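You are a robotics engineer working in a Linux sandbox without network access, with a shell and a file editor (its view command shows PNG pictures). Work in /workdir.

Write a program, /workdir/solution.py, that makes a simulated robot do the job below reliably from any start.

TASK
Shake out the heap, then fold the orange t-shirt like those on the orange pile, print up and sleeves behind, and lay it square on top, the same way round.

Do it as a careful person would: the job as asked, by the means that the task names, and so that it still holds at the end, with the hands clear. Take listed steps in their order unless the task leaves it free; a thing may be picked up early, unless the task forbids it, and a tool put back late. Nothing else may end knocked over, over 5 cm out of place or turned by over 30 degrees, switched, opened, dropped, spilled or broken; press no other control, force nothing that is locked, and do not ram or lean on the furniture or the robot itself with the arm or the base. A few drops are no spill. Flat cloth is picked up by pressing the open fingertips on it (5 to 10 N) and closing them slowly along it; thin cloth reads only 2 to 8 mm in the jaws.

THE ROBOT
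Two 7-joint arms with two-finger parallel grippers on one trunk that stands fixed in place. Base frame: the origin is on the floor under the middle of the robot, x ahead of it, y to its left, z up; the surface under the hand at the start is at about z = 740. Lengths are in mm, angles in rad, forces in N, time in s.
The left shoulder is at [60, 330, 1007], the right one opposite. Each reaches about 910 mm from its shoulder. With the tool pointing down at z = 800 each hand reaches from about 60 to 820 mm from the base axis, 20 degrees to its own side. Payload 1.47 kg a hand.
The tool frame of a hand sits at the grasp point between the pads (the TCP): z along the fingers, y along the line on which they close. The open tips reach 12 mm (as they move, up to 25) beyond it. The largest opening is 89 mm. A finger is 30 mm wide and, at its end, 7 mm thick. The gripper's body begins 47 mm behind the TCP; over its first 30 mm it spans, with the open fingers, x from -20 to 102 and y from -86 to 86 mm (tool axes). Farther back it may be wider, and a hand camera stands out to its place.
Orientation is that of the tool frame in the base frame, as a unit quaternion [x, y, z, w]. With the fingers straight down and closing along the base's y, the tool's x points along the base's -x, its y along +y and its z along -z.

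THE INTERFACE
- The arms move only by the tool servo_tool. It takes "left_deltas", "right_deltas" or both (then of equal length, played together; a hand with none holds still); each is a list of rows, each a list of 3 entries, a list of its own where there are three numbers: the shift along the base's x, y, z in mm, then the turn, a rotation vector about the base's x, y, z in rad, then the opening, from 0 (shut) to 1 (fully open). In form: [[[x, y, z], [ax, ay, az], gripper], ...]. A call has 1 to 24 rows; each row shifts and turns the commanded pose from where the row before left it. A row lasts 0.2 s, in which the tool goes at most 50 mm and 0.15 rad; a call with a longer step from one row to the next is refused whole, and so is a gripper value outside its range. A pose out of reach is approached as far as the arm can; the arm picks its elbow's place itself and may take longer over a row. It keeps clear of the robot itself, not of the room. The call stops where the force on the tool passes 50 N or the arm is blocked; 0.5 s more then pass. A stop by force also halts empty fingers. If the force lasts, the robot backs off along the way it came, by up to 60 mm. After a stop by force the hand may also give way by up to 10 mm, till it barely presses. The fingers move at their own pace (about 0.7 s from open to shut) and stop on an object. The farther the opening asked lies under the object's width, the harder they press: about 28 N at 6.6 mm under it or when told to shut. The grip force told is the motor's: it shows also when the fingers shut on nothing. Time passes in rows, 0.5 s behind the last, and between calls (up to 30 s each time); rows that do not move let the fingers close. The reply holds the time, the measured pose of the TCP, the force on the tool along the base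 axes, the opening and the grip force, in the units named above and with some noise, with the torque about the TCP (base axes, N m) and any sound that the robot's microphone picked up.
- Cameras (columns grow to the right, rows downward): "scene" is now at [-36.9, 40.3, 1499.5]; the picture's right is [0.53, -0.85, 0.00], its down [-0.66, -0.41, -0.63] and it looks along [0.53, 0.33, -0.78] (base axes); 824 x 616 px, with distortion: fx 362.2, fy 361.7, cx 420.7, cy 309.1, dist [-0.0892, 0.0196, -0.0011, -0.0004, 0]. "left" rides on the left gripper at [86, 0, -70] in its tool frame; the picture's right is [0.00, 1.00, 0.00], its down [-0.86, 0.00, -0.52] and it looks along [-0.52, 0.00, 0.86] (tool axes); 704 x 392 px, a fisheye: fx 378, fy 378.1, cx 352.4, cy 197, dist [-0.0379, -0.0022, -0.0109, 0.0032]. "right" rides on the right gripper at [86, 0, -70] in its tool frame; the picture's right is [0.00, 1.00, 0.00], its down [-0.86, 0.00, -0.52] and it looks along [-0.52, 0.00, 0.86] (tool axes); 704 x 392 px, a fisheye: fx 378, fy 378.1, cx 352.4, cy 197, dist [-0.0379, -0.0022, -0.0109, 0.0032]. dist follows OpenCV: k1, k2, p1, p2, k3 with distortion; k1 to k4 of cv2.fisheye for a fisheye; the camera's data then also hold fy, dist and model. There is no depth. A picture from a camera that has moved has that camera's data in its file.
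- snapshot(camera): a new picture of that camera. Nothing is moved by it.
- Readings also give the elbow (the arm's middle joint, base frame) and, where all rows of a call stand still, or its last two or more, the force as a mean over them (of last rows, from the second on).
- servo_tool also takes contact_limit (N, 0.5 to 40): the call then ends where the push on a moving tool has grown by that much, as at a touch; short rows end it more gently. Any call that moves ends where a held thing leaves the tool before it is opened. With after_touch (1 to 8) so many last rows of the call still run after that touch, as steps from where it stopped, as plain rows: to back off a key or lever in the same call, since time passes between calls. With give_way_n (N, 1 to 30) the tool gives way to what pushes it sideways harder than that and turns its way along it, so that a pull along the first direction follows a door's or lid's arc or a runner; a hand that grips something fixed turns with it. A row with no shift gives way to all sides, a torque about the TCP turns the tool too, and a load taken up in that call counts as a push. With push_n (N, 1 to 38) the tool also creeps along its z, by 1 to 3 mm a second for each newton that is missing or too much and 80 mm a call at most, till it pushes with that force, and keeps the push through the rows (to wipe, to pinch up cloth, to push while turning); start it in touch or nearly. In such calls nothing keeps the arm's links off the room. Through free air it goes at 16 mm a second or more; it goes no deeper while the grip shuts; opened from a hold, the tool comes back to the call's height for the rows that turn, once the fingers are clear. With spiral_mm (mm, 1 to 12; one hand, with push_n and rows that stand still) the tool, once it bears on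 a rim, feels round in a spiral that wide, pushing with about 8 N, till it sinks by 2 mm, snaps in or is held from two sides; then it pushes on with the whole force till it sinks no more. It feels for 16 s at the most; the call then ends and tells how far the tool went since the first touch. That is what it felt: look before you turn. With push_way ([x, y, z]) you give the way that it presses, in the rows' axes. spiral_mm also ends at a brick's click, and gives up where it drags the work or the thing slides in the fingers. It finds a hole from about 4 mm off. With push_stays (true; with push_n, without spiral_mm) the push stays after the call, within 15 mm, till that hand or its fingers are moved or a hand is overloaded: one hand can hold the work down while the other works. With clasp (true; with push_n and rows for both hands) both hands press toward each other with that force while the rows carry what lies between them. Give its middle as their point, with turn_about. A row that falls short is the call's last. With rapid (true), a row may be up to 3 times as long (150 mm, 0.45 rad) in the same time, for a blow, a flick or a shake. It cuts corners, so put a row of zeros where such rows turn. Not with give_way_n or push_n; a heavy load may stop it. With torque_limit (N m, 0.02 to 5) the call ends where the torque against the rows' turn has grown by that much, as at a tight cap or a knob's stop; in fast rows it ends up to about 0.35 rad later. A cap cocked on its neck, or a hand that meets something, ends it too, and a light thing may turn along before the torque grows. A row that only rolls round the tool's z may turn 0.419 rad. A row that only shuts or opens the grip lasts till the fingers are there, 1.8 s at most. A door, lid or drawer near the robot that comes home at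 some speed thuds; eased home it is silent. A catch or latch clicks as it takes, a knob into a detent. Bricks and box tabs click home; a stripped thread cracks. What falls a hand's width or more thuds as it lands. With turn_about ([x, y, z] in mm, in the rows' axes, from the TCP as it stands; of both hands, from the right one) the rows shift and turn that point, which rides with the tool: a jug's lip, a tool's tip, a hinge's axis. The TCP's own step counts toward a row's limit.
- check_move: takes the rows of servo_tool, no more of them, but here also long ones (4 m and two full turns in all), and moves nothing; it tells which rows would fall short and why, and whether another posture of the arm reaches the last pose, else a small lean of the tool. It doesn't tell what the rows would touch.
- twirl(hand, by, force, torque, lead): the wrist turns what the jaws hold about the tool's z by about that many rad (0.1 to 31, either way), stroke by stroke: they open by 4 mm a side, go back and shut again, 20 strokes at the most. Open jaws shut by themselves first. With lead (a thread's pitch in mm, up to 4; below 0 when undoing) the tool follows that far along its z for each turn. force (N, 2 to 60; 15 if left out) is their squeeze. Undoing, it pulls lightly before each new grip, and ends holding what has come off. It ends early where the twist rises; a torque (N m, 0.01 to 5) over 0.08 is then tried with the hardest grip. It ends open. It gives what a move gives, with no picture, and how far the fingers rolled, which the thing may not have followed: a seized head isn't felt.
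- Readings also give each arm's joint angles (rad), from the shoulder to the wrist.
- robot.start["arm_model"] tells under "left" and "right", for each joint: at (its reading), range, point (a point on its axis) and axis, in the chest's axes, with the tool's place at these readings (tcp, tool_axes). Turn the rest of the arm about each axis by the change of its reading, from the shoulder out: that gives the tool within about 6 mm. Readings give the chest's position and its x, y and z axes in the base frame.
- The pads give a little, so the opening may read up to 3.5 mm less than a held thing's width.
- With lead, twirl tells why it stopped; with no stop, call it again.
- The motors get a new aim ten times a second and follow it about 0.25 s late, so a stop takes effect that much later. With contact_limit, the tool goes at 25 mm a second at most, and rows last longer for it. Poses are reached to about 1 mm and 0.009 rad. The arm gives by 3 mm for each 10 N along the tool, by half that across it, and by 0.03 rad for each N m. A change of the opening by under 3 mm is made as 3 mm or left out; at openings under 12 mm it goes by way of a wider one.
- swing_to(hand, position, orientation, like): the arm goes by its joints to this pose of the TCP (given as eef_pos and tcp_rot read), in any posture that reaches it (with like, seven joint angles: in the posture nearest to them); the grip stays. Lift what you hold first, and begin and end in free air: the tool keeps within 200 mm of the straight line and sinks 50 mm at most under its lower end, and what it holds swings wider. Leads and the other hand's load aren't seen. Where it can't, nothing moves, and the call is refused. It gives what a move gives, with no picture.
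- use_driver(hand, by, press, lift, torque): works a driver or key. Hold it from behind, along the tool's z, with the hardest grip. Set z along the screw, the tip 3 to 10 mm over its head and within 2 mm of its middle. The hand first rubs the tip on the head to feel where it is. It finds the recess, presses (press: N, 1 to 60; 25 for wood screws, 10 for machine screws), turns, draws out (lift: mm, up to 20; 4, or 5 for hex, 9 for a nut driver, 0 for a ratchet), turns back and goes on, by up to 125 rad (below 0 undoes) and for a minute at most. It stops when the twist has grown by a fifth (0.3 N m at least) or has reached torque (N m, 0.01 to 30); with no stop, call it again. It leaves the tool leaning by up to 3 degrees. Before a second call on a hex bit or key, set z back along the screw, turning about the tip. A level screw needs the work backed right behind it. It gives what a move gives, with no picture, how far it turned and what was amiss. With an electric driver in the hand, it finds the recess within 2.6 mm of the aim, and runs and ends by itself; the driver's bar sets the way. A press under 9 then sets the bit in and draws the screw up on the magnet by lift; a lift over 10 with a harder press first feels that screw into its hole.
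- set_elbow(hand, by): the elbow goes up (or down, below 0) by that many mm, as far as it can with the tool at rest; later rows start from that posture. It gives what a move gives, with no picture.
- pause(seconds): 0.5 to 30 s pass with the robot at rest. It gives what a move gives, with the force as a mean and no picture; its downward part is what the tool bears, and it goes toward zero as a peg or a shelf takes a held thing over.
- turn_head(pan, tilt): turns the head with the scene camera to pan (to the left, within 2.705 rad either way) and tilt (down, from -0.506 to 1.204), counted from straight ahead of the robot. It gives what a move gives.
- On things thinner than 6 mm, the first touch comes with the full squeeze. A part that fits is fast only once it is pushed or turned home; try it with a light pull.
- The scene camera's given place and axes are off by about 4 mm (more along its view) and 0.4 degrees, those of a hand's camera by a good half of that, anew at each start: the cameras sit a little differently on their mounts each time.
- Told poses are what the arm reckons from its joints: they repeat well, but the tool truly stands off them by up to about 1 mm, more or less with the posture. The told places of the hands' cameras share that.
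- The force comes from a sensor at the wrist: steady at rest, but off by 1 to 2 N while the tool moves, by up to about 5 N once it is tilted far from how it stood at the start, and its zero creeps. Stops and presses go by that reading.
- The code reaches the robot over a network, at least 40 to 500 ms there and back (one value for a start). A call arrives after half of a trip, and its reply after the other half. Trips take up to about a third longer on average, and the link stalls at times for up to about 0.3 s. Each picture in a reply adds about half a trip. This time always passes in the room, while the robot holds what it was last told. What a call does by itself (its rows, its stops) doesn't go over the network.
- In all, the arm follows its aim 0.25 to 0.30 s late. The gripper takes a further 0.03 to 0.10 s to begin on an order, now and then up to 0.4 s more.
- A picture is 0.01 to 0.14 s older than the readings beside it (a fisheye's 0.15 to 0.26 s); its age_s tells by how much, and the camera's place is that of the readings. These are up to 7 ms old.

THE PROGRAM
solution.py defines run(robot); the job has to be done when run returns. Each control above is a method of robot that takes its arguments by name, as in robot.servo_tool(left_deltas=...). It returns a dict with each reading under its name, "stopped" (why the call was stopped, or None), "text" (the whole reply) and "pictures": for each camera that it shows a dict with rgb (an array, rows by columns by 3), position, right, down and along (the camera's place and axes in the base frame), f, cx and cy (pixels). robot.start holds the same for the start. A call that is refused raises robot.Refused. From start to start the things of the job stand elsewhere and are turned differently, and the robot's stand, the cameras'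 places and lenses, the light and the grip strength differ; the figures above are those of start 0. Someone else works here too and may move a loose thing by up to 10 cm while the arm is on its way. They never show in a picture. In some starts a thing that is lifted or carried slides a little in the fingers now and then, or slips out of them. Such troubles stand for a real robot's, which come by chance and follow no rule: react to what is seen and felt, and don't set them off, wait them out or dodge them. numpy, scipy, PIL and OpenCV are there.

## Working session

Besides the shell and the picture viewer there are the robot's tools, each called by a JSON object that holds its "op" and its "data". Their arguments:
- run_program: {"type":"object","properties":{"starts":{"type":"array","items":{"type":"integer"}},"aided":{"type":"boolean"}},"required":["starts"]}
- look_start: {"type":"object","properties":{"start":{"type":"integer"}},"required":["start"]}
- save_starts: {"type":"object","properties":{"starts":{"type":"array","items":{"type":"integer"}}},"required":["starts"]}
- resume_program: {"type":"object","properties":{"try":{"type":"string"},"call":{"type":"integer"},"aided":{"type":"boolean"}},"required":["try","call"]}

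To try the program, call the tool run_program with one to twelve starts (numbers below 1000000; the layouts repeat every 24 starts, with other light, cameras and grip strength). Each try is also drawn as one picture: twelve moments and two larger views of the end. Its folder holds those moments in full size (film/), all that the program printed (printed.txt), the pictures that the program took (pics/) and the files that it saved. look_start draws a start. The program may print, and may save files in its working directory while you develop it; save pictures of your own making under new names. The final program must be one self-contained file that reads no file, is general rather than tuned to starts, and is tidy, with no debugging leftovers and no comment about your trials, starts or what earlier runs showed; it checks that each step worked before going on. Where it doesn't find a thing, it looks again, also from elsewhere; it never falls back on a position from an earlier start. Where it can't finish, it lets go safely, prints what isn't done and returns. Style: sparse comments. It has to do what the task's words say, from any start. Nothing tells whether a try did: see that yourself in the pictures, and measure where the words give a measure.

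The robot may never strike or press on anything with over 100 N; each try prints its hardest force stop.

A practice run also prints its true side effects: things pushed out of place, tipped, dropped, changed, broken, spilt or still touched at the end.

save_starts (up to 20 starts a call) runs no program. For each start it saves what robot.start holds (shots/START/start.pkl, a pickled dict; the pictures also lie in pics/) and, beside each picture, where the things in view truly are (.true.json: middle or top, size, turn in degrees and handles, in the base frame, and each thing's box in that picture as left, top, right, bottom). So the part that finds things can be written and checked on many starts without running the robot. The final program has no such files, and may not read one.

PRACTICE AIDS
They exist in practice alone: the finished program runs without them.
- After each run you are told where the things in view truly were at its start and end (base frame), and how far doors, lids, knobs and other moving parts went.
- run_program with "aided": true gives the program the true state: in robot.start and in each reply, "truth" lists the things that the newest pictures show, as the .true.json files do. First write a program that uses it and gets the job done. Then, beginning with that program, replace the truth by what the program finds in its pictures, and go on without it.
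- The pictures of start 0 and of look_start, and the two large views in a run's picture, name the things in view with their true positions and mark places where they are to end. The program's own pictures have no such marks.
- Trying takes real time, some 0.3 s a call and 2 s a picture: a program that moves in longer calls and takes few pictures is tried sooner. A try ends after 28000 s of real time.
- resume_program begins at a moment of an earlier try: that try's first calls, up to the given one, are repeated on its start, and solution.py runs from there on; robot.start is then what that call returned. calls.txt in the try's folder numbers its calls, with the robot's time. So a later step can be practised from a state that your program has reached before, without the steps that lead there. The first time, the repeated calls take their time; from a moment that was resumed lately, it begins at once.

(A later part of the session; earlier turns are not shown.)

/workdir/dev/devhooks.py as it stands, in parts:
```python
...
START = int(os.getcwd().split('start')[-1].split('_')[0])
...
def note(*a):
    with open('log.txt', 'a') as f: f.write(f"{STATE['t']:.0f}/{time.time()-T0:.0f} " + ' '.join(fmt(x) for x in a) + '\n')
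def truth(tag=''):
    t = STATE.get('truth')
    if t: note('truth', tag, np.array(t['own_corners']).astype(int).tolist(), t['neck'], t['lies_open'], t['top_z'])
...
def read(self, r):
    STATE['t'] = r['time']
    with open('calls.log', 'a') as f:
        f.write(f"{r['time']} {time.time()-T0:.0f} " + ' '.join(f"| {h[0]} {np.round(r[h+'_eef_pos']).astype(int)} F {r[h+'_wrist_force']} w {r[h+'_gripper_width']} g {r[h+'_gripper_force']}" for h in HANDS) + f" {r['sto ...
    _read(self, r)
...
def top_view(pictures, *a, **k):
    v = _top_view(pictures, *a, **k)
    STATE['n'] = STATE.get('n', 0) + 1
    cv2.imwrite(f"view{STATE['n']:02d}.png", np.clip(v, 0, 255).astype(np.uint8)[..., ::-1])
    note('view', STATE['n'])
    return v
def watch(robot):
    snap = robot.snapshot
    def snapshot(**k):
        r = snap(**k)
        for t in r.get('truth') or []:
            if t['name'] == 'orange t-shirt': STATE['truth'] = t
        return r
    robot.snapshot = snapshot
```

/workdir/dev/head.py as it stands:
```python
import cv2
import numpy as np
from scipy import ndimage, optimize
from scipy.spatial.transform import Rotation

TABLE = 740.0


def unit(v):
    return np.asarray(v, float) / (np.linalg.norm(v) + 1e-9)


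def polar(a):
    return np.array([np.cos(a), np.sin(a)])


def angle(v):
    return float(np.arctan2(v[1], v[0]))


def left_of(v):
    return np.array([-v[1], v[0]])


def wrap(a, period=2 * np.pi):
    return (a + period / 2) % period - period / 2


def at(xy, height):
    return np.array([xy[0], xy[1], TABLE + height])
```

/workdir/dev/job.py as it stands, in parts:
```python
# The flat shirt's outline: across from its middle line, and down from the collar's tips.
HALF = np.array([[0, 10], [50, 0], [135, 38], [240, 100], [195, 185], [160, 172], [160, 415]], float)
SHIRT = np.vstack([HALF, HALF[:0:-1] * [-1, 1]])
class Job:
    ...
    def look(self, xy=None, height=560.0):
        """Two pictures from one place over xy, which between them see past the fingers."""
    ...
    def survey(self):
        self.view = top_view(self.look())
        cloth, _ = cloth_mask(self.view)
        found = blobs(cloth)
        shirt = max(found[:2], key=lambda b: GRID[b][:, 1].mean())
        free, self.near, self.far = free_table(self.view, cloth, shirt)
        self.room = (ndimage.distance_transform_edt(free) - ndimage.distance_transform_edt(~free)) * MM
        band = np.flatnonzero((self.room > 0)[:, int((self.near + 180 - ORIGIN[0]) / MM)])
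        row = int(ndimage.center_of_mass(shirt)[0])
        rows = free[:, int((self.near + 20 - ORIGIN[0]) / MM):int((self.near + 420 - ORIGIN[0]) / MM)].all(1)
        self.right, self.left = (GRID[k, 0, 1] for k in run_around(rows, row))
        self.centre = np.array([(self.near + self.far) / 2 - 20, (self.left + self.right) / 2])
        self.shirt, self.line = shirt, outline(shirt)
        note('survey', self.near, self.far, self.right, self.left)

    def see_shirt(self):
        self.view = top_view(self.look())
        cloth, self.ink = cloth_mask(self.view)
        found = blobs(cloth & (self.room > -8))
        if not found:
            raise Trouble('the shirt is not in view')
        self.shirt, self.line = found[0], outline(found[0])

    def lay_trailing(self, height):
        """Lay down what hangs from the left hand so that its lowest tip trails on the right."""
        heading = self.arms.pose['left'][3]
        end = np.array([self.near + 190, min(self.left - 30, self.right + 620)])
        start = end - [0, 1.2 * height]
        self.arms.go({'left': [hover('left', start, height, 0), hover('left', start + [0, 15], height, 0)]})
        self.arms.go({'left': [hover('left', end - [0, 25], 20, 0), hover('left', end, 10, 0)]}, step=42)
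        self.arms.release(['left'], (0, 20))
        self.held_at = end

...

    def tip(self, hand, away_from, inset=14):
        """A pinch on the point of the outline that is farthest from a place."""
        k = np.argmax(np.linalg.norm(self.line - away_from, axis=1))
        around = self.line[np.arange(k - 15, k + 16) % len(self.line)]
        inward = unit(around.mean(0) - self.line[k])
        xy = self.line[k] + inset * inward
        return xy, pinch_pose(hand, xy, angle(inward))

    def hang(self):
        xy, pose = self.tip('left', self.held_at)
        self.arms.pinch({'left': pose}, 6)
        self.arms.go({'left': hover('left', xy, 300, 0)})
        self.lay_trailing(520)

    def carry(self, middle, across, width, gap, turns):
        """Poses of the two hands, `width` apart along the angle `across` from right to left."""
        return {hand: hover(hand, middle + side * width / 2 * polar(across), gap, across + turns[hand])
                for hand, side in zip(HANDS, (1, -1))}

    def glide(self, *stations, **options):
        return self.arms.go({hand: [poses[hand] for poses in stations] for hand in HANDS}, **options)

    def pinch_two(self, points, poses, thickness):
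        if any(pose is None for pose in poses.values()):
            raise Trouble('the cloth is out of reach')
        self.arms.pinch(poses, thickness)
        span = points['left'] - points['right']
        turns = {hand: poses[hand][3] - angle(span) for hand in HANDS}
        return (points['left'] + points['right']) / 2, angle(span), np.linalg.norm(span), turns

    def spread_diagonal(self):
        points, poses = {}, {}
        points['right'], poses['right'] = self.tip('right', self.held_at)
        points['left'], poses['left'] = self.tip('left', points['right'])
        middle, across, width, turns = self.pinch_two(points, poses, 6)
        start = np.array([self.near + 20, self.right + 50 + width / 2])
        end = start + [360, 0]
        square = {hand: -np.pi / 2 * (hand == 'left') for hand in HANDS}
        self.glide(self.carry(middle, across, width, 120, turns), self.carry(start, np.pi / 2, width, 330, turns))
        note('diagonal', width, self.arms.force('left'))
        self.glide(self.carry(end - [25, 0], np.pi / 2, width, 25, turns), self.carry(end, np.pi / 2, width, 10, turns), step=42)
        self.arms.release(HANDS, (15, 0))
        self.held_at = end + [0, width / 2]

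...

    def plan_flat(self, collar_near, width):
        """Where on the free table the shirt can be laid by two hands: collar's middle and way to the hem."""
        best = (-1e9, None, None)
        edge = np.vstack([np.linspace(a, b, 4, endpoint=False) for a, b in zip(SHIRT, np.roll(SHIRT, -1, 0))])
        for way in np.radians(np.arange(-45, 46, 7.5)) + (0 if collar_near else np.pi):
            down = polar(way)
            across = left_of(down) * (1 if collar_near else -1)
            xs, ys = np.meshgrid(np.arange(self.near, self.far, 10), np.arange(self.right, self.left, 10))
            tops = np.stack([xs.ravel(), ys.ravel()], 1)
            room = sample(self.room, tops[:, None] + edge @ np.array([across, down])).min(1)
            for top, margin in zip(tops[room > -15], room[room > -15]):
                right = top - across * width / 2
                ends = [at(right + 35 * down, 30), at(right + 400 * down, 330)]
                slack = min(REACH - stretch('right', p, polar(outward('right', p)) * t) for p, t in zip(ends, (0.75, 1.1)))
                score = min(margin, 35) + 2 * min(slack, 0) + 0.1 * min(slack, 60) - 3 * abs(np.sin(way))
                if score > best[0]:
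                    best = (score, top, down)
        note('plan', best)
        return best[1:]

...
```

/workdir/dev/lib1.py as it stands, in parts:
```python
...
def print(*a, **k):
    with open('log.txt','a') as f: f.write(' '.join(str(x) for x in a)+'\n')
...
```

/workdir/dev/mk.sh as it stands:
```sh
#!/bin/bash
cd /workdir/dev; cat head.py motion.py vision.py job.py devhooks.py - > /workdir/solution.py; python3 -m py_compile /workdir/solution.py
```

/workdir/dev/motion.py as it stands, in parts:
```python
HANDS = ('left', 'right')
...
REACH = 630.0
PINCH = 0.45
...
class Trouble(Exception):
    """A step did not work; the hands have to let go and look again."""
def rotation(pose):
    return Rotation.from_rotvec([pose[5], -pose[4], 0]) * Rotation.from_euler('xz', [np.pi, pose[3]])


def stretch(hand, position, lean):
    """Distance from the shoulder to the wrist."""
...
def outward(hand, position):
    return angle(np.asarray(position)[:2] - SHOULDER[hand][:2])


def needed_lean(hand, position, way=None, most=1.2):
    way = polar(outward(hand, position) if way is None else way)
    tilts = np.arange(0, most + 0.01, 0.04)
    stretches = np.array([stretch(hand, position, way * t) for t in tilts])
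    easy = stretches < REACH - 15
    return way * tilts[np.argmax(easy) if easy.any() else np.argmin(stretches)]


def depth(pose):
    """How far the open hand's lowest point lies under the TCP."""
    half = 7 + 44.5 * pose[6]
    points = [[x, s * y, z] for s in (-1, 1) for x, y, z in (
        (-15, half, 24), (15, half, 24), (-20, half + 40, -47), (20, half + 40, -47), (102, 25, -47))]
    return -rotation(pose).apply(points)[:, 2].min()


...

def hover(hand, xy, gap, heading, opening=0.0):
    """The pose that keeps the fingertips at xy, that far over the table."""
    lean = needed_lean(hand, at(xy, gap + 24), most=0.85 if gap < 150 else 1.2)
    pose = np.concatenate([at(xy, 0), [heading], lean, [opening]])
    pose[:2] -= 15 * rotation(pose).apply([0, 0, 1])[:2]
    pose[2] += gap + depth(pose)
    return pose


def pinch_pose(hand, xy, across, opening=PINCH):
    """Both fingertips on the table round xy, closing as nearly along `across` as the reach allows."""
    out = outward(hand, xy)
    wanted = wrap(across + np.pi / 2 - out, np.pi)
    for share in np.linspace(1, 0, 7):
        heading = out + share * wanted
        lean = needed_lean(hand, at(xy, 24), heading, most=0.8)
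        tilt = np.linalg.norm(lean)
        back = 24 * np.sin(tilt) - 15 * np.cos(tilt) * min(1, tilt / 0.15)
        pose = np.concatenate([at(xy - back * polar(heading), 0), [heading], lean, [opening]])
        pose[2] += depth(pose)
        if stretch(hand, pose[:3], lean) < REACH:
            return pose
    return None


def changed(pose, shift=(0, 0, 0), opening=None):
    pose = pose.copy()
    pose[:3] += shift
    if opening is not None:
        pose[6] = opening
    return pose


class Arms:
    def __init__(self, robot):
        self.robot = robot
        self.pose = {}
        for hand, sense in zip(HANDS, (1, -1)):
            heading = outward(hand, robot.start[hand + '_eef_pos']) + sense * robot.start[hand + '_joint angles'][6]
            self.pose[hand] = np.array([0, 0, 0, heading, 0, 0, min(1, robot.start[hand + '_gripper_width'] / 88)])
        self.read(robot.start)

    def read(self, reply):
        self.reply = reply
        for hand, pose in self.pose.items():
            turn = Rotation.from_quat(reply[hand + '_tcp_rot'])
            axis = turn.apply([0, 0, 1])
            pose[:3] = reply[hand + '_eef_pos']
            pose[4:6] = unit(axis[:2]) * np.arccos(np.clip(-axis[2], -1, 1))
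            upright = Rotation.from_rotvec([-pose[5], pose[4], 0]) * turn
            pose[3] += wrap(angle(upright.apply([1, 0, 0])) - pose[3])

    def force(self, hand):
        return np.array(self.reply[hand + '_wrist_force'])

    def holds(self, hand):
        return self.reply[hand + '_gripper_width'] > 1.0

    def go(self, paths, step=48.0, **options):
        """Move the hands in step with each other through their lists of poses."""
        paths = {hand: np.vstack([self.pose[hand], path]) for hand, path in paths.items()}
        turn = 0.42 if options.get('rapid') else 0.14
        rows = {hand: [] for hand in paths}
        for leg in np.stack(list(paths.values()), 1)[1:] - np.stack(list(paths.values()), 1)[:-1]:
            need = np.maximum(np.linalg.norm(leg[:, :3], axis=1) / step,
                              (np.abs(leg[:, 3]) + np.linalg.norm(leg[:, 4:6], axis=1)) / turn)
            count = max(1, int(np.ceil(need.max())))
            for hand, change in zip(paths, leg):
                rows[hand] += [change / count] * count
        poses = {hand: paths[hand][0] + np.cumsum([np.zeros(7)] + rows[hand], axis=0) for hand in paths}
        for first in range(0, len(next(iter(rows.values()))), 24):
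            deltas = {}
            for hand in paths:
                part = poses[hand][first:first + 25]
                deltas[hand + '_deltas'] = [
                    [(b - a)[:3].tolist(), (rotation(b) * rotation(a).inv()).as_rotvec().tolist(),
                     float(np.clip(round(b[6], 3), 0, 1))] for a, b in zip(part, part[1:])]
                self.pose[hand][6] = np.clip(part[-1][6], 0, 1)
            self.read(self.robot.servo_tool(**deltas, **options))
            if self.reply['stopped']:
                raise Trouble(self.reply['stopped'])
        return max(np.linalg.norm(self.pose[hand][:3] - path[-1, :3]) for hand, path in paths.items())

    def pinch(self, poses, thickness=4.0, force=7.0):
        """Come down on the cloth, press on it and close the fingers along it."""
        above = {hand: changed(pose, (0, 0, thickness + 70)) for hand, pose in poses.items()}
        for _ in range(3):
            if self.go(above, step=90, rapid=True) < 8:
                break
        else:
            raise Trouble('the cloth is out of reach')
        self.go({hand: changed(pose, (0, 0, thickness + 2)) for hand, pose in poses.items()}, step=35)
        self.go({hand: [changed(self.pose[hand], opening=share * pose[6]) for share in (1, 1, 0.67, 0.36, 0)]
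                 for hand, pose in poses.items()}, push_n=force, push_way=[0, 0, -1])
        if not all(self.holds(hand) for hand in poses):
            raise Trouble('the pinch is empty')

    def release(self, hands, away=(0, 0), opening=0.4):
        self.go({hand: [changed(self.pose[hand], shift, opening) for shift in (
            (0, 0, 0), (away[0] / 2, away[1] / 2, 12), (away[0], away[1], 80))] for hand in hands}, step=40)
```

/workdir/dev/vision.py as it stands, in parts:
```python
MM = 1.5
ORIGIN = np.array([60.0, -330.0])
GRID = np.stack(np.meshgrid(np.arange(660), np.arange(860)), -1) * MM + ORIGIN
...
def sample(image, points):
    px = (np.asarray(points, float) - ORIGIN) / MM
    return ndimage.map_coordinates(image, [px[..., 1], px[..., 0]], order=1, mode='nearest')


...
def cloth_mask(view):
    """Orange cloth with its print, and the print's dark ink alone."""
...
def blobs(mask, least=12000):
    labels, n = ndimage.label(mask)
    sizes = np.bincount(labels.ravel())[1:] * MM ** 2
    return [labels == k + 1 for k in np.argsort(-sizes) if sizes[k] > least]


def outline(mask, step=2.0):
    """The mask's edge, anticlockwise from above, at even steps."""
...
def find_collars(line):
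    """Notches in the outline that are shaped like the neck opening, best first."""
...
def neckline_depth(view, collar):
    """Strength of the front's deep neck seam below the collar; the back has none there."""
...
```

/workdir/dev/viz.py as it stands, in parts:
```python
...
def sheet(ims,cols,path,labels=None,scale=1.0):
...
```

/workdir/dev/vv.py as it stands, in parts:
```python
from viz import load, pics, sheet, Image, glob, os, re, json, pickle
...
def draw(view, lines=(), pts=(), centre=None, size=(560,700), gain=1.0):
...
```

View /tmp/v.png

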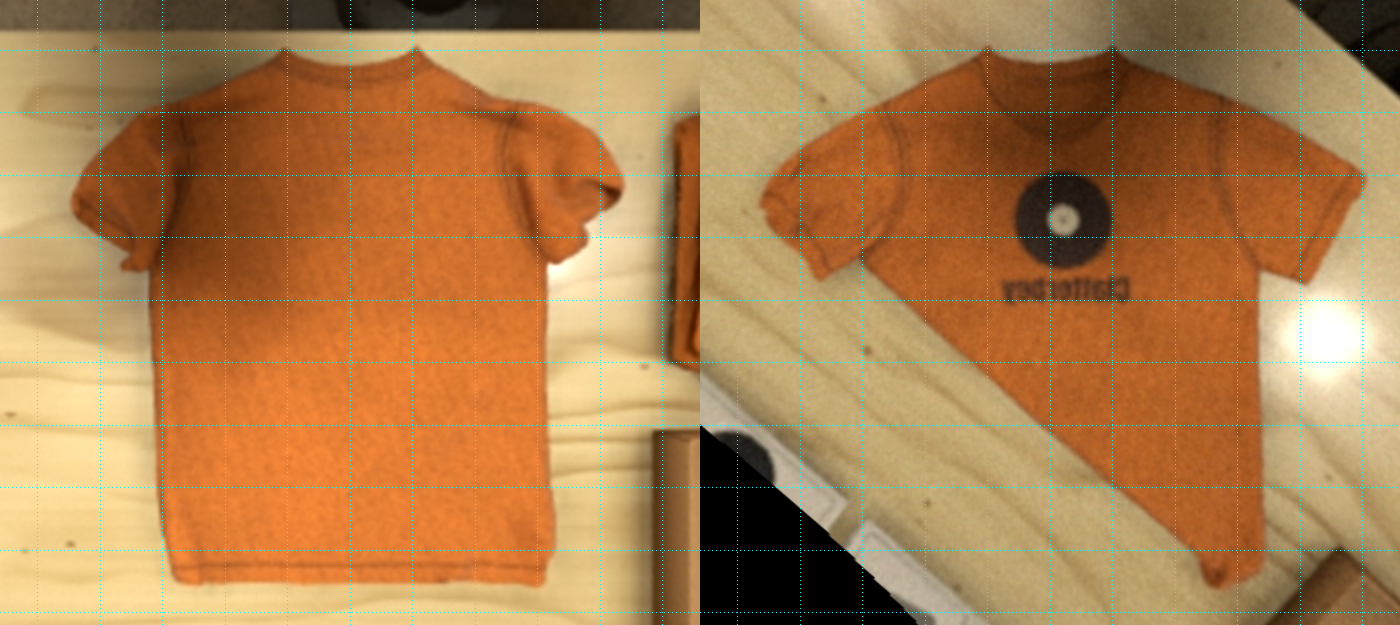

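```bash
cd /workdir/dev; python3 - <<'E'
s=open('motion.py').read()
old=s[s.index("def pinch_pose"):s.index("def changed")]
new='''def touching(hand, xy, heading, opening=PINCH, least_lean=0.0):
    """Both fingertips on the table round xy, leaning only as the reach demands; None if it is too far."""
    camera_up = np.cos(heading - outward(hand, xy)) >= 0
    way = polar(heading) * (1 if camera_up else -1)
    tilt = max(least_lean, np.linalg.norm(needed_lean(hand, at(xy, 24), angle(way), 0.8 if camera_up else 0.52)))
    back = 24 * np.sin(tilt) - 15 * np.cos(tilt) * min(1, tilt / 0.15)
    pose = np.concatenate([at(xy - back * way, 0), [heading], tilt * way, [opening]])
    pose[2] += depth(pose)
    return pose if stretch(hand, pose[:3], pose[4:6]) < REACH else None


def pinch_pose(hand, xy, across, opening=PINCH):
    """A touching pose that closes as nearly along `across` as the reach allows."""
    out = outward(hand, xy)
    for share in np.linspace(1, 0, 7):
        pose = touching(hand, xy, out + share * wrap(across + np.pi / 2 - out, np.pi), opening)
        if pose is not None:
            return pose
    raise Trouble('the cloth is out of reach')


'''
s=s.replace(old,new)
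old=s[s.index("class Arms"):s.index("    def force")]
new='''class Arms:
    def __init__(self, robot):
        self.robot = robot
        self.pose = {hand: np.append(np.zeros(6), min(1, robot.start[hand + '_gripper_width'] / 88)) for hand in HANDS}
        self.read(robot.start)

    def read(self, reply):
        self.reply = reply
        for (hand, pose), sense in zip(self.pose.items(), (1, -1)):
            turn = Rotation.from_quat(reply[hand + '_tcp_rot'])
            axis = turn.apply([0, 0, 1])
            pose[:3] = reply[hand + '_eef_pos']
            pose[4:6] = unit(axis[:2]) * np.arccos(np.clip(-axis[2], -1, 1))
            upright = Rotation.from_rotvec([-pose[5], pose[4], 0]) * turn
            rough = outward(hand, pose) + sense * reply[hand + '_joint angles'][6]
            pose[3] = rough + wrap(angle(upright.apply([1, 0, 0])) - rough)

'''
s=s.replace(old,new)
s=s.replace("""            if self.reply['stopped']:
                raise Trouble(self.reply['stopped'])
""","""            if self.reply['stopped'] and 'contact_limit' in options:
                break
            if self.reply['stopped']:
                raise Trouble(self.reply['stopped'])
""")
old=s[s.index("    def pinch("):s.index("    def release")]
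new='''    def pinch(self, poses, thickness=4.0, inward=None, force=7.0):
        """Press on the cloth and close along it. The finger on the `inward` side stays where it is."""
        above = {hand: changed(pose, (0, 0, thickness + 70)) for hand, pose in poses.items()}
        for _ in range(3):
            if self.go(above, step=90, rapid=True) < 8:
                break
        else:
            raise Trouble('the cloth is out of reach')
        self.go({hand: changed(pose, (0, 0, thickness + 2)) for hand, pose in poses.items()}, step=35)
        paths = {}
        for hand, pose in poses.items():
            closing = polar(pose[3] + np.pi / 2)
            slide = closing * np.sign(closing @ inward[hand]) * 44 * pose[6] if inward else np.zeros(2)
            paths[hand] = [changed(self.pose[hand], np.append((1 - share) * slide, 0), share * pose[6])
                           for share in (1, 1, 0.67, 0.36, 0)]
        self.go(paths, push_n=force, push_way=[0, 0, -1])
        if not all(self.holds(hand) for hand in poses):
            raise Trouble('the pinch is empty')

    def tip(self, hand):
        """Where the fingertips are, seen from above."""
        pose = self.pose[hand]
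        return pose[:2] + 15 * rotation(pose).apply([0, 0, 1])[:2]

'''
s=s.replace(old,new)
open('motion.py','w').write(s)

s=open('job.py').read()
s=s.replace("[[0, 10], [50, 0], [135, 38], [240, 100], [195, 185], [160, 172], [160, 415]]","[[0, 12], [52, 0], [140, 42], [243, 110], [196, 187], [160, 173], [158, 426]]")
s=s.replace("        band = np.flatnonzero((self.room > 0)[:, int((self.near + 180 - ORIGIN[0]) / MM)])\n","")
s=s.replace("""        self.shirt, self.line = shirt, outline(shirt)
""","""        self.shirt, self.line = shirt, outline(shirt)
        self.pile = GRID[[b for b in found[:2] if b is not shirt][0]].mean(0)
""")
s=s.replace("        heading = self.arms.pose['left'][3]\n","")
s=s.replace("        square = {hand: -np.pi / 2 * (hand == 'left') for hand in HANDS}\n","")
s=s.replace("""        if any(pose is None for pose in poses.values()):
            raise Trouble('the cloth is out of reach')
        self.arms.pinch(poses, thickness)
""","""        self.arms.pinch(poses, thickness)
""")
s=s.replace('''    def hang(self):
        xy, pose = self.tip('left', self.held_at)
''','''    def hang(self, away_from):
        xy, pose = self.tip('left', away_from)
''')
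s=s.replace('''    def tip(self, hand, away_from, inset=14):
        """A pinch on the point of the outline that is farthest from a place."""
        k = np.argmax(np.linalg.norm(self.line - away_from, axis=1))
''','''    def farthest(self, place):
        return np.argmax(np.linalg.norm(self.line - place, axis=1))

    def tip(self, hand, k, inset=14):
        """A pinch on a point of the outline."""
''')
s=s.replace("self.tip('right', self.held_at)","self.tip('right', self.farthest(self.held_at))").replace("self.tip('left', points['right'])","self.tip('left', self.farthest(points['right']))")
s=s.replace("def hang(self, away_from)","def hang(self, k)").replace("self.tip('left', away_from)","self.tip('left', k)")
i=s.index("    def plan_flat")
s=s[:i]+'''    def plan_flat(self, width):
        """Where on the free table two hands can lay the shirt: the collar's middle and the way to the hem."""
        best = (-1e9, None, None)
        edge = np.vstack([np.linspace(a, b, 4, endpoint=False) for a, b in zip(SHIRT, np.roll(SHIRT, -1, 0))])
        xs, ys = np.meshgrid(np.arange(self.near, self.far, 10), np.arange(self.right, self.left, 10))
        tops = np.stack([xs.ravel(), ys.ravel()], 1)
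        for way in np.radians(np.arange(-30, 31, 7.5)):
            down = polar(way)
            room = sample(self.room, tops[:, None] + edge @ np.array([left_of(down), down])).min(1)
            for top, margin in zip(tops[room > -15], room[room > -15]):
                right = top - left_of(down) * width / 2
                ends = [at(right + 35 * down, 30), at(right + 400 * down, 330)]
                slack = min(REACH - stretch('right', p, polar(outward('right', p)) * t) for p, t in zip(ends, (0.75, 1.1)))
                score = min(margin, 35) + 2 * min(slack, 0) + 0.1 * min(slack, 60) - 3 * abs(np.sin(way))
                if score > best[0]:
                    best = (score, top, down)
        note('plan', best)
        return best[1:]

    def face_up(self, collar):
        strength = neckline_depth(self.view, collar)
        note('face', strength, (self.ink & self.shirt).sum() * MM ** 2)
        return strength > 0.028 or (self.ink & self.shirt).sum() * MM ** 2 > 2500

    def shoulders(self, collar):
        """The two shoulder pinches, and whether the print would face the robot once they are lifted."""
        across, down = collar['frame']
        spots = []
        for side, (end, slope, _) in zip((-1, 1), collar['sides']):
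            along = unit(end - collar['middle'] - side * across * collar['width'] / 2)
            spots.append(end - 5 * along + 14 * left_of(along) * side)
        spots.sort(key=lambda p: -(p @ polar(1.1)))
        top_faces_robot = down @ left_of(spots[0] - spots[1]) > 0
        return dict(zip(HANDS, spots)), top_faces_robot == self.face_up(collar)

    def hang_by_other_sleeve(self, collar, points):
        sleeve = points['right'] + 0.45 * (points['right'] - points['left']) + 55 * collar['frame'][1]
        self.hang(np.argmin(np.linalg.norm(self.line - sleeve, axis=1)))

    def tauten(self, most, limit=2.5):
        """Draw the hands apart till the cloth between them pulls."""
        way = np.append(unit(self.arms.tip('left') - self.arms.tip('right')), 0)
        before = np.linalg.norm(self.arms.tip('left') - self.arms.tip('right'))
        self.arms.go({hand: changed(self.arms.pose[hand], side * most * way) for hand, side in zip(HANDS, (1, -1))},
                     step=5, contact_limit=limit)
        width = np.linalg.norm(self.arms.tip('left') - self.arms.tip('right'))
        note('tauten', before, width, self.arms.reply['stopped'], self.arms.force('left'), self.arms.force('right'))
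        return width

    def lay_by_shoulders(self, collar, points):
        poses = {hand: pinch_pose(hand, points[hand], angle(collar['frame'][1])) for hand in HANDS}
        middle, span, width, turns = self.pinch_two(points, poses, 4)
        top, way = self.plan_flat(width)
        end = top + 45 * way
        station = lambda d, gap: self.carry(end + d * way, angle(way) + np.pi / 2, width, gap, turns)
        self.glide(self.carry(middle, span, width - 4, 150, turns), station(400, 410), step=45)
        note('shoulders', width, self.arms.force('left'), self.arms.force('right'))
        self.glide(station(340, 370), station(25, 25), station(0, 8), step=42)
        self.arms.release(HANDS, -15 * way)
        self.held_at = end
        self.top, self.frame = top, np.array([left_of(way), way])

    def fit(self, half):
        """Move the shirt's frame so that the given edges lie on the outline seen."""
        signed = (ndimage.distance_transform_edt(~self.shirt) - ndimage.distance_transform_edt(self.shirt)) * MM
        edge = np.vstack([np.linspace(a, b, int(np.hypot(*np.subtract(a, b)) / 8)) for a, b in half])
        edge = np.vstack([edge, edge * [-1, 1]])

        def misfit(p):
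            return sample(signed, p[:2] + edge @ np.array([left_of(polar(p[2] / 200)), polar(p[2] / 200)]))

        p = np.append(self.top, 200 * angle(self.frame[1]))
        for scale in (20, 4):
            p = optimize.least_squares(misfit, p, loss='cauchy', f_scale=scale, diff_step=None, x_scale=1.0).x
        self.top, self.frame = p[:2], np.array([left_of(polar(p[2] / 200)), polar(p[2] / 200)])
        self.own = (self.line - self.top) @ self.frame.T
        note('fit', self.top, p[2] / 200, np.percentile(np.abs(misfit(p)), [50, 75, 90, 100]))
        return np.abs(misfit(p))

    def fit_flat(self):
        return self.fit([(HALF[0], HALF[1]), (HALF[1], HALF[2]), ([160, 200], HALF[6]), (HALF[6], [0, 426])])

    def place(self, u, v):
        return self.top + np.array([u, v]) @ self.frame

    def spread_sleeves(self):
        poses, inward = {}, {}
        for hand, side in zip(HANDS, (1, -1)):
            out = polar(0.1) * [side, 1]
            u, v = self.own[np.argmax(np.where(self.own[:, 1] < 230, self.own @ out, 0))]
            inward[hand] = -(polar(0.35) * [side, 1]) @ self.frame
            poses[hand] = pinch_pose(hand, self.place(u, v) + 10 * inward[hand], angle(inward[hand]))
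            note('sleeve', u, v)
        self.arms.pinch(poses, 6, inward)
        self.arms.go({hand: changed(self.arms.pose[hand], (0, 0, 16)) for hand in HANDS})
        self.tauten(45)
        self.arms.go({hand: [changed(self.arms.pose[hand], (*(-way * inward[hand]), lift), opening)
                             for way, lift, opening in ((0, -6, 0), (0, -6, 0.3), (22, -3, 0.3), (40, 70, 0.3))]
                      for hand in HANDS}, step=30)

    def edge_at(self, side, v):
        band = self.own[np.abs(self.own[:, 1] - v) < 8]
        return (side * band[:, 0]).max()

    def fold_over(self, side, u, v, crease, slant=0.0):
        """Turn the edge at (u, v) over the crease toward the shirt's middle."""
        inward = -(polar(slant) * [side, 1]) @ self.frame
        self.arms.pinch({'left': pinch_pose('left', self.place(side * u, v) + 9 * inward, angle(inward))}, 4, {'left': inward})
        start = self.arms.pose['left'].copy()
        way = -side * self.frame[0]
        reach = side * (self.arms.tip('left') - self.top) @ self.frame[0] - crease
        note('fold', side, u, v, reach)
        path = [changed(start, (*(along * reach * way), up)) for along, up in (
            (0.25, 0.45 * reach), (0.9, 0.95 * reach), (1.5, 0.65 * reach + 5), (2, 12))]
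        end = path[-1]
        self.arms.go({'left': path}, step=25)
        self.arms.go({'left': [changed(end, (*(along * way), up), 0.3) for along, up in ((0, 0), (25, 0), (45, 70))]}, step=30)

    def fold_side(self, side):
        k = np.argmin(np.linalg.norm(self.own - [side * 220, 148], axis=1))
        self.fold_over(side, abs(self.own[k, 0]), self.own[k, 1], 95, 0.45)
        if LOOKS: top_view(self.look())
        self.fold_over(side, self.edge_at(side, 400), 400, 88)

    def see_pile(self):
        view = top_view(self.look(self.pile, 480), 42)
        cloth, ink = cloth_mask(view)
        pile = min(blobs(cloth), key=lambda b: np.linalg.norm(GRID[b].mean(0) - self.pile))
        centre, size, turn = cv2.minAreaRect(outline(pile).astype(np.float32))
        self.pile, self.pile_way = np.array(centre), polar(wrap(np.radians(turn), np.pi / 2))
        note('pile', self.pile, size, np.degrees(angle(self.pile_way)))

    def drape(self):
        across, down = self.frame
        poses = {hand: touching(hand, self.place(side * 72, 28), angle(down) + side * 1.4, 0.56, 0.2)
                 for hand, side in zip(HANDS, (1, -1))}
        self.arms.pinch(poses, 7, {hand: down for hand in HANDS})
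        middle = (self.arms.tip('left') + self.arms.tip('right')) / 2
        width = np.linalg.norm(self.arms.tip('left') - self.arms.tip('right'))
        held = (middle - self.top) @ down
        hanging = 426 - held

        def station(xy, way, gap):
            poses = {}
            for hand, side in zip(HANDS, (1, -1)):
                spot = xy + side * width / 2 * left_of(way)
                lean = needed_lean(hand, at(spot, gap + 24))
                lean += side * left_of(way) * min(0, -0.2 - side * lean @ left_of(way))
                poses[hand] = hover(hand, spot, gap, angle(way) + side * 1.4, lean=lean)
            return poses

        self.glide(station(middle + 20 * down, down, 50), station(middle + 170 * down, down, 220),
                   station(middle + 300 * down, down, hanging + 75), step=35)
        photo(self.robot)
        way = self.pile_way
        fold = self.pile - 112 * way
        self.glide(station(fold + 200 * way, way, hanging + 75), station(fold + 200 * way, way, hanging + 50), step=30)
        photo(self.robot)
        self.glide(station(fold + 185 * way, way, hanging + 30), station(fold - 15 * way, way, 225 - held + 50), step=25)
        photo(self.robot)
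        self.glide(station(fold + (200 - held) * way, way, 42 + 50), station(fold + (225 - held) * way, way, 42 + 22), step=25)
        photo(self.robot)
        self.arms.go({hand: [changed(self.arms.pose[hand], (*(along * way), up), 0.3)
                             for along, up in ((0, 0), (35, 0), (55, 70))] for hand in HANDS}, step=30)


'''
open('job.py','w').write(s)
s=open('motion.py').read()
s=s.replace('''def hover(hand, xy, gap, heading, opening=0.0):''','''def hover(hand, xy, gap, heading, opening=0.0, lean=None):''')
s=s.replace('''    lean = needed_lean(hand, at(xy, gap + 24), most=0.85 if gap < 150 else 1.2)
''','''    if lean is None:
        lean = needed_lean(hand, at(xy, gap + 24), most=0.85 if gap < 150 else 1.2)
''')
open('motion.py','w').write(s)
s=open('devhooks.py').read()
s=s.replace("def watch(robot):","""LOOKS = True
def photo(robot, cam='scene'):
    r = robot.snapshot(camera=cam); note('photo')
def restore(job, run):
    '''survey state from the first two hand pictures of an earlier try'''
    import glob, json
    from PIL import Image
    def load(p):
        c = {k: (np.array(v) if isinstance(v, list) else v) for k, v in json.load(open(p[:-3] + 'json')).items()}
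        c['rgb'] = np.array(Image.open(p).convert('RGB')); return c
    pics = [load(p) for p in sorted(glob.glob(f'/workdir/runs/{run}_start{START}/pics/*_left.png'))[1:3]]
    job.look = lambda *a: pics
    job.survey(); del job.look
def watch(robot):""")
s=s.replace("""f"| {h[0]} {np.round(r[h+'_eef_pos']).astype(int)} F""","""f"| {h[0]} {np.round(r[h+'_eef_pos']).astype(int)} q {np.round(r[h+'_joint angles'],1).tolist()} F""")
open('devhooks.py','w').write(s)
E
./mk.sh <<'E'
def run(robot):
    watch(robot)
    job=Job(robot)
    restore(job,'008')
    robot.turn_head(pan=0.3,tilt=1.05)
    job.see_shirt()
    c=find_collars(job.line)[0]; job.top=c['middle']; job.frame=np.array([left_of(c['frame'][1]),c['frame'][1]])
    job.fit_flat()
    try:
        job.spread_sleeves()
        job.see_shirt(); job.fit_flat()
        job.fold_side(1); top_view(job.look())
        job.fold_side(-1); top_view(job.look())
        job.see_pile()
        job.drape()
    except Trouble as e:
        note('TROUBLE',e)
    top_view(job.look(job.pile,480),55); truth()
E
tail -5 ../runs/008_start3/calls.txt; tail -4 ../runs/008_start8/calls.txt
```

```text
43 99.3 s servo_tool
44 101.6 s servo_tool
45 101.8 s snapshot
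46 103.2 s servo_tool
47 103.4 s snapshot
44 107.8 s servo_tool
45 108.0 s snapshot
46 109.4 s servo_tool
47 109.7 s snapshot
```

{"op": "resume_program", "data": {"try": "008_start3", "call": 46, "aided": true}}

```text
start 3: the program ran to its end; ended at 152 s after 31 calls; force stops 0; side effects: none; picture: runs/009_start3/film.png
truly, at the start (base frame, mm): orange t-shirt middle [569.0, 334.0, 772.0], its own corners (two of the hem, then the upper outer ends) [[572.0, 272.0, 742.0], [571.0, 321.0, 741.0], [665.0, 366.0, 741.0], [498.0, 287.0, 741.0]], the middle of its top edge [590.0, 423.0, 744.0], 20% lying open; folded orange t-shirt middle [512.0, -80.0, 771.0], turned -88.0 degrees; folded orange t-shirt middle [522.0, -76.0, 750.0], turned -91.0 degrees
truly, at the end (base frame, mm): orange t-shirt middle [558.0, 232.0, 748.0], its own corners (two of the hem, then the upper outer ends) [[730.0, 253.0, 746.0], [772.0, 114.0, 748.0], [456.0, 26.0, 743.0], [467.0, 260.0, 779.0]], the middle of its top edge [375.0, 261.0, 743.0], 69% lying open; folded orange t-shirt middle [522.0, -102.0, 771.0], turned -84.0 degrees; folded orange t-shirt middle [534.0, -92.0, 750.0], turned -87.0 degrees; harmonica middle [415.0, -425.0, 749.0], turned -87.0 degrees; earplug case middle [530.0, -345.0, 749.0], turned -2.0 degrees; valve carton middle [490.0, -435.0, 752.0], turned -94.0 degrees
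```

{"op": "resume_program", "data": {"try": "008_start8", "call": 46, "aided": true}}

```text
start 8: the program ran to its end; ended at 155 s after 31 calls; force stops 0; side effects: none; picture: runs/010_start8/film.png
truly, at the start (base frame, mm): orange t-shirt middle [469.0, 334.0, 772.0], its own corners (two of the hem, then the upper outer ends) [[472.0, 272.0, 742.0], [471.0, 321.0, 741.0], [565.0, 366.0, 741.0], [398.0, 287.0, 741.0]], the middle of its top edge [490.0, 423.0, 744.0], 20% lying open; folded orange t-shirt middle [391.0, -80.0, 771.0], turned -95.0 degrees; folded orange t-shirt middle [401.0, -81.0, 750.0], turned -98.0 degrees
truly, at the end (base frame, mm): orange t-shirt middle [473.0, 225.0, 751.0], its own corners (two of the hem, then the upper outer ends) [[631.0, 258.0, 746.0], [686.0, 141.0, 742.0], [394.0, 38.0, 756.0], [352.0, 211.0, 767.0]], the middle of its top edge [300.0, 231.0, 742.0], 61% lying open; folded orange t-shirt middle [391.0, -82.0, 771.0], turned -95.0 degrees; folded orange t-shirt middle [401.0, -81.0, 750.0], turned -98.0 degrees; earplug case middle [430.0, -345.0, 749.0], turned -2.0 degrees; harmonica middle [315.0, -425.0, 749.0], turned -87.0 degrees; valve carton middle [390.0, -435.0, 752.0], turned -94.0 degrees; pick tin middle [468.0, -440.0, 749.0], turned -85.0 degrees
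```

```bash
cd /workdir/runs; ls -l --time-style=full-iso 009_start3/{solution.py,view01.png,film.png} 010_start8/{solution.py,view01.png,film.png} | cut -c30-; for s in 009_start3 010_start8; do echo == $s; cut -c1-200 $s/log.txt; done; sed -e 's/q \[[^]]*\]//g' 009_start3/calls.log | cut -c1-220 | tail -24; cd ../dev; python3 - <<'E'
from vv import *
ims=[];lab=[]
for r,c in (('009_start3',(560,230)),('010_start8',(480,230))):
    for f in sorted(glob.glob(f'/workdir/runs/{r}/view*.png'))[1:]:
        ims.append(draw(np.array(Image.open(f)).astype(np.float32),centre=c,size=(540,660),gain=1.2)); lab.append(r+f[-6:-4])
sheet(ims,5,'/tmp/v.png',lab,0.8)
E
```

```text
306 1970-01-01 00:00:00.000000000 +0000 009_start3/film.png
112 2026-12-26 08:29:01.625200157 +0000 009_start3/solution.py
460 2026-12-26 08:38:55.054544571 +0000 009_start3/view01.png
577 1970-01-01 00:00:00.000000000 +0000 010_start8/film.png
112 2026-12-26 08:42:29.104826847 +0000 010_start8/solution.py
360 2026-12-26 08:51:41.914572599 +0000 010_start8/view01.png
== 009_start3
103/592 view 1
103/593 survey 345 802 30 740
108/600 view 2
108/600 fit [359.14 270.36] -0.0112 [ 2.78  4.48  6.7  17.03]
108/600 sleeve 221 122
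108/600 sleeve -218 110
118/644 tauten 385 474 None [-0.2 -1.8  0. ] [0.1 1.8 0.1]
125/664 view 3
125/664 fit [355.39 263.76] -0.00579 [ 2.2   9.43 14.07 17.45]
131/680 fold 1 223 150 103
141/718 view 4
147/732 TROUBLE the pinch is empty
151/744 view 5
151/744 truth  [[730 253 746] [772 114 748] [456 26 743] [467 260 779]] [375 261 743] 0.69 784
== 010_start8
109/552 view 1
109/552 survey 249 784 30 738
114/561 view 2
114/561 fit [280.7  272.28] -0.0155 [ 6.88 11.07 15.83 28.22]
114/561 sleeve 226 130
114/561 sleeve -194 134
125/625 tauten 364 453 None [ 0.1 -1.3 -0.3] [-0.5  1.1  0. ]
131/650 view 3
131/650 fit [266.98 275.26] -0.00928 [ 4.34 18.18 25.87 33.26]
136/667 fold 1 219 148 98.8
145/711 view 4
151/725 TROUBLE the pinch is empty
154/740 view 5
154/740 truth  [[631 258 746] [686 141 742] [394 38 756] [352 211 767]] [300 231 742] 0.61 786
103.2 592 | l [ 480  384 1218]  F [-0.3, 0.0, 0.1] w 88.7 g 0.1 | r [ 299 -200 1050]  F [-0.1, -0.2, -0.1] w 38.4 g 0.1 
106.1 595 | l [ 518  385 1195]  F [-0.3, 0.1, 0.3] w 88.7 g 0.0 | r [ 300 -200 1050]  F [0.2, -0.2, 0.6] w 38.4 g 0.0 
107.5 597 | l [ 480  385 1217]  F [0.0, 0.5, 0.0] w 88.7 g 0.1 | r [ 300 -201 1050]  F [0.0, 0.0, 0.5] w 38.4 g 0.1 
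110.8 602 | l [480 479 840]  F [-0.2, 0.0, 0.3] w 39.4 g 0.1 | r [463  62 840]  F [-0.1, 0.3, 0.0] w 38.4 g 0.1 
112.6 608 | l [480 482 772]  F [-0.2, -0.2, -0.1] w 39.4 g 0.1 | r [463  61 772]  F [-0.1, 0.2, 0.4] w 38.4 g 0.1 
114.3 618 | l [474 464 767]  F [0.6, 0.3, 3.7] w 2.4 g 28.1 | r [457  80 768]  F [0.0, -1.2, 5.2] w 5.1 g 3.2 
115.3 627 | l [473 463 781]  F [0.0, -0.1, 0.1] w 2.4 g 27.6 | r [456  79 781]  F [0.1, -0.2, 0.0] w 5.1 g 3.2 
117.9 644 | l [475 508 780]  F [-0.2, -1.8, 0.0] w 2.4 g 27.9 | r [455  35 782]  F [0.1, 1.8, 0.1] w 5.4 g 3.2 
120.0 655 | l [489 546 850]  F [0.0, -0.2, 0.1] w 26.5 g 0.1 | r [468  -4 851]  F [-0.2, -0.4, 0.3] w 26.5 g 0.0 
123.0 658 | l [ 517  386 1194]  F [-0.4, -0.3, 0.5] w 88.4 g 0.0 | r [ 300 -199 1050]  F [0.0, 0.1, 0.3] w 39.4 g 0.0 
125.3 662 | l [ 479  384 1217]  F [0.0, -0.1, -0.1] w 88.4 g 0.1 | r [ 300 -201 1050]  F [0.0, -0.1, 0.3] w 39.4 g 0.2 
128.2 666 | l [504 478 839]  F [-0.1, 0.0, -0.1] w 40.1 g 0.0 | r [ 300 -201 1050]  F [0.1, 0.1, 0.2] w 39.4 g 0.0 
129.5 669 | l [503 477 770]  F [-0.2, -0.1, 0.1] w 40.1 g 0.0 | r [ 300 -201 1050]  F [-0.1, 0.2, -0.2] w 39.4 g 0.1 
131.3 680 | l [497 461 767]  F [0.2, 1.1, 6.4] w 2.7 g 28.0 | r [ 300 -201 1050]  F [0.0, 0.0, 0.0] w 39.4 g 0.1 
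135.6 701 | l [494 253 775]  F [0.0, 0.0, 0.7] w 2.7 g 28.4 | r [ 300 -201 1050]  F [-0.1, 0.1, -0.2] w 39.4 g 0.0 
137.3 709 | l [494 210 848]  F [-0.1, -0.1, -0.4] w 26.9 g 0.0 | r [ 300 -201 1050]  F [-0.2, -0.1, -0.2] w 39.4 g 0.0 
139.8 714 | l [ 519  384 1195]  F [-0.1, -0.1, 0.4] w 88.7 g 0.0 | r [ 300 -200 1050]  F [-0.2, -0.1, 0.0] w 39.4 g 0.0 
141.3 717 | l [ 480  384 1218]  F [0.0, 0.0, 0.1] w 88.7 g 0.0 | r [ 301 -200 1050]  F [0.0, 0.1, 0.0] w 39.4 g 0.0 
143.7 720 | l [761 404 843]  F [0.9, -0.1, 2.0] w 40.5 g 0.1 | r [ 300 -200 1050]  F [-0.1, 0.1, -0.1] w 39.4 g 0.1 
145.0 723 | l [758 403 766]  F [0.0, -0.2, 0.2] w 40.5 g 0.0 | r [ 300 -200 1051]  F [0.2, 0.1, -0.2] w 39.4 g 0.0 
146.7 732 | l [759 388 765]  F [0.5, 3.8, 6.9] w 0.0 g 21.5 | r [ 300 -200 1051]  F [-0.1, 0.2, 0.0] w 39.4 g 0.1 
149.2 740 | l [ 475  -99 1110]  F [0.0, 0.0, 0.3] w 88.7 g 0.0 | r [ 300 -199 1050]  F [0.0, 0.4, 0.2] w 39.4 g 0.1 
151.4 743 | l [ 438  -94 1137]  F [0.0, -0.3, 0.0] w 88.7 g 0.1 | r [ 300 -200 1050]  F [0.0, 0.0, -0.3] w 39.4 g 0.0 
```

View /tmp/v.png

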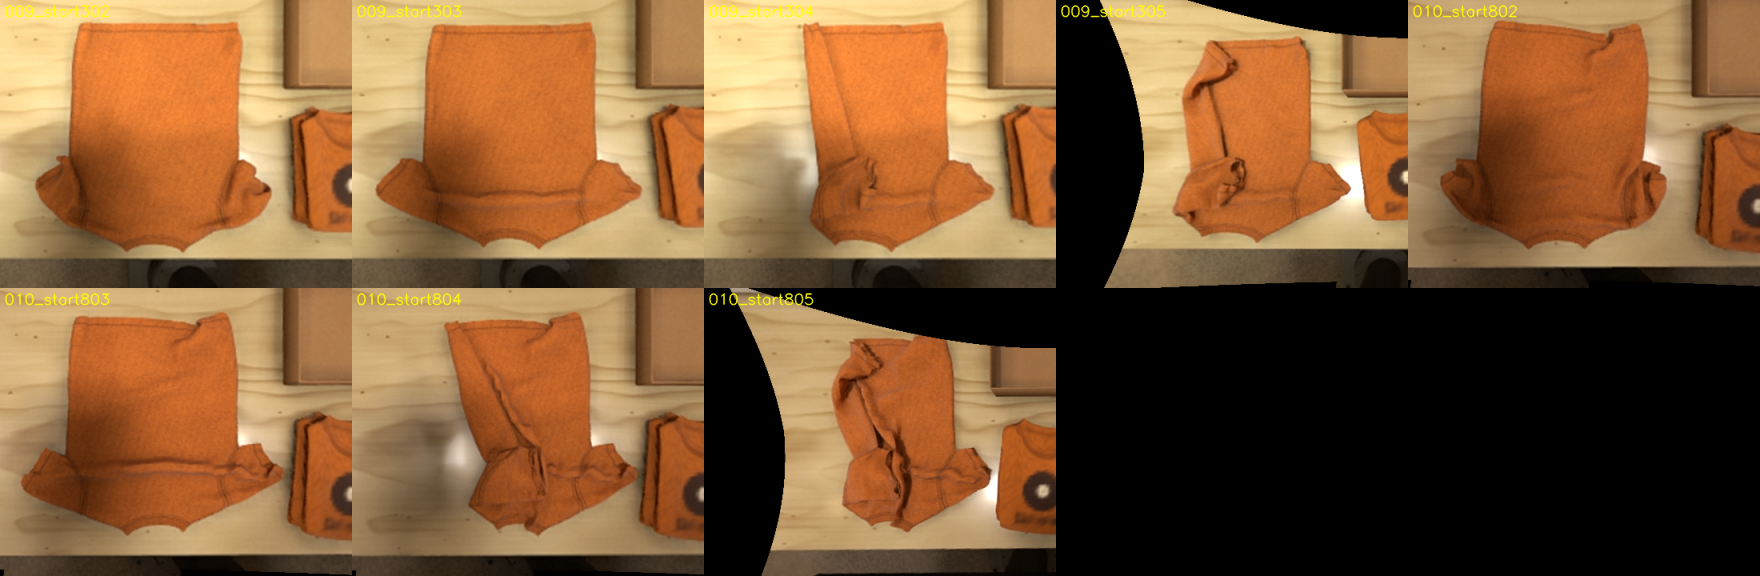

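```bash
cd /workdir/runs; for s in 008_start3 008_start8 008_start12 008_start15 010_start8; do echo == $s; python3 - $s <<'E'
import sys,re
prev=None
out=[]
for l in open(sys.argv[1]+'/calls.log'):
    t=l.split()[0]; ws=re.findall(r'w ([\d.]+) g ([-\d.]+)',l)
    cur=[(float(w),float(g)) for w,g in ws]
    if prev:
        for h,(a,b) in zip('lr',zip(prev[1],cur)):
            if a[0]>20 and b[0]<15: out.append(f"{h}@{t}({float(t)-prev[0]:.1f}s) w{b[0]} g{b[1]}")
    prev=(float(t),cur)
print('; '.join(out))
E
done; cat ../dev/lib1.py | sed -n 1,200p | grep -n "0.09\|push_n" | head
```

```text
== 008_start3
l@9.5(1.4s) w6.1 g6.7; l@33.5(3.0s) w2.7 g28.0; l@60.9(8.1s) w4.4 g4.1; r@60.9(8.1s) w3.1 g27.8; l@88.0(7.6s) w3.1 g27.7; r@88.0(7.6s) w4.8 g4.8
== 008_start8
l@9.1(1.4s) w6.9 g8.1; l@37.0(7.6s) w5.0 g3.0; l@67.4(9.6s) w2.6 g28.2; r@67.4(9.6s) w4.0 g5.7; l@93.4(7.4s) w5.0 g4.5; r@93.4(7.4s) w3.6 g28.0
== 008_start12
l@9.7(1.6s) w5.4 g5.9; l@34.5(3.3s) w2.4 g27.4; l@66.5(8.0s) w4.4 g3.0; r@66.5(8.0s) w2.7 g27.8; l@95.6(7.4s) w6.1 g4.8; r@95.6(7.4s) w5.4 g4.5
== 008_start15
l@8.5(1.4s) w5.6 g8.0; l@34.9(7.1s) w3.6 g2.3; l@62.5(7.5s) w4.8 g2.5; r@62.5(7.5s) w4.8 g3.2; l@89.4(7.7s) w4.1 g21.6; r@89.4(7.7s) w4.8 g4.2
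== 010_start8
l@120.0(1.7s) w3.3 g28.0; r@120.0(1.7s) w2.3 g28.3; l@136.2(1.8s) w3.3 g27.7; l@150.8(1.8s) w0.0 g22.8
76:            if e > 6 and 'push_n' not in kw: print('  short', h, round(e, 1), w[-1].round(2), s.pose[h].round(2), s.last[h+'_joint angles'])
109:            s.go(**{h: path}, push_n=force, push_way=[0, 0, -1])
```

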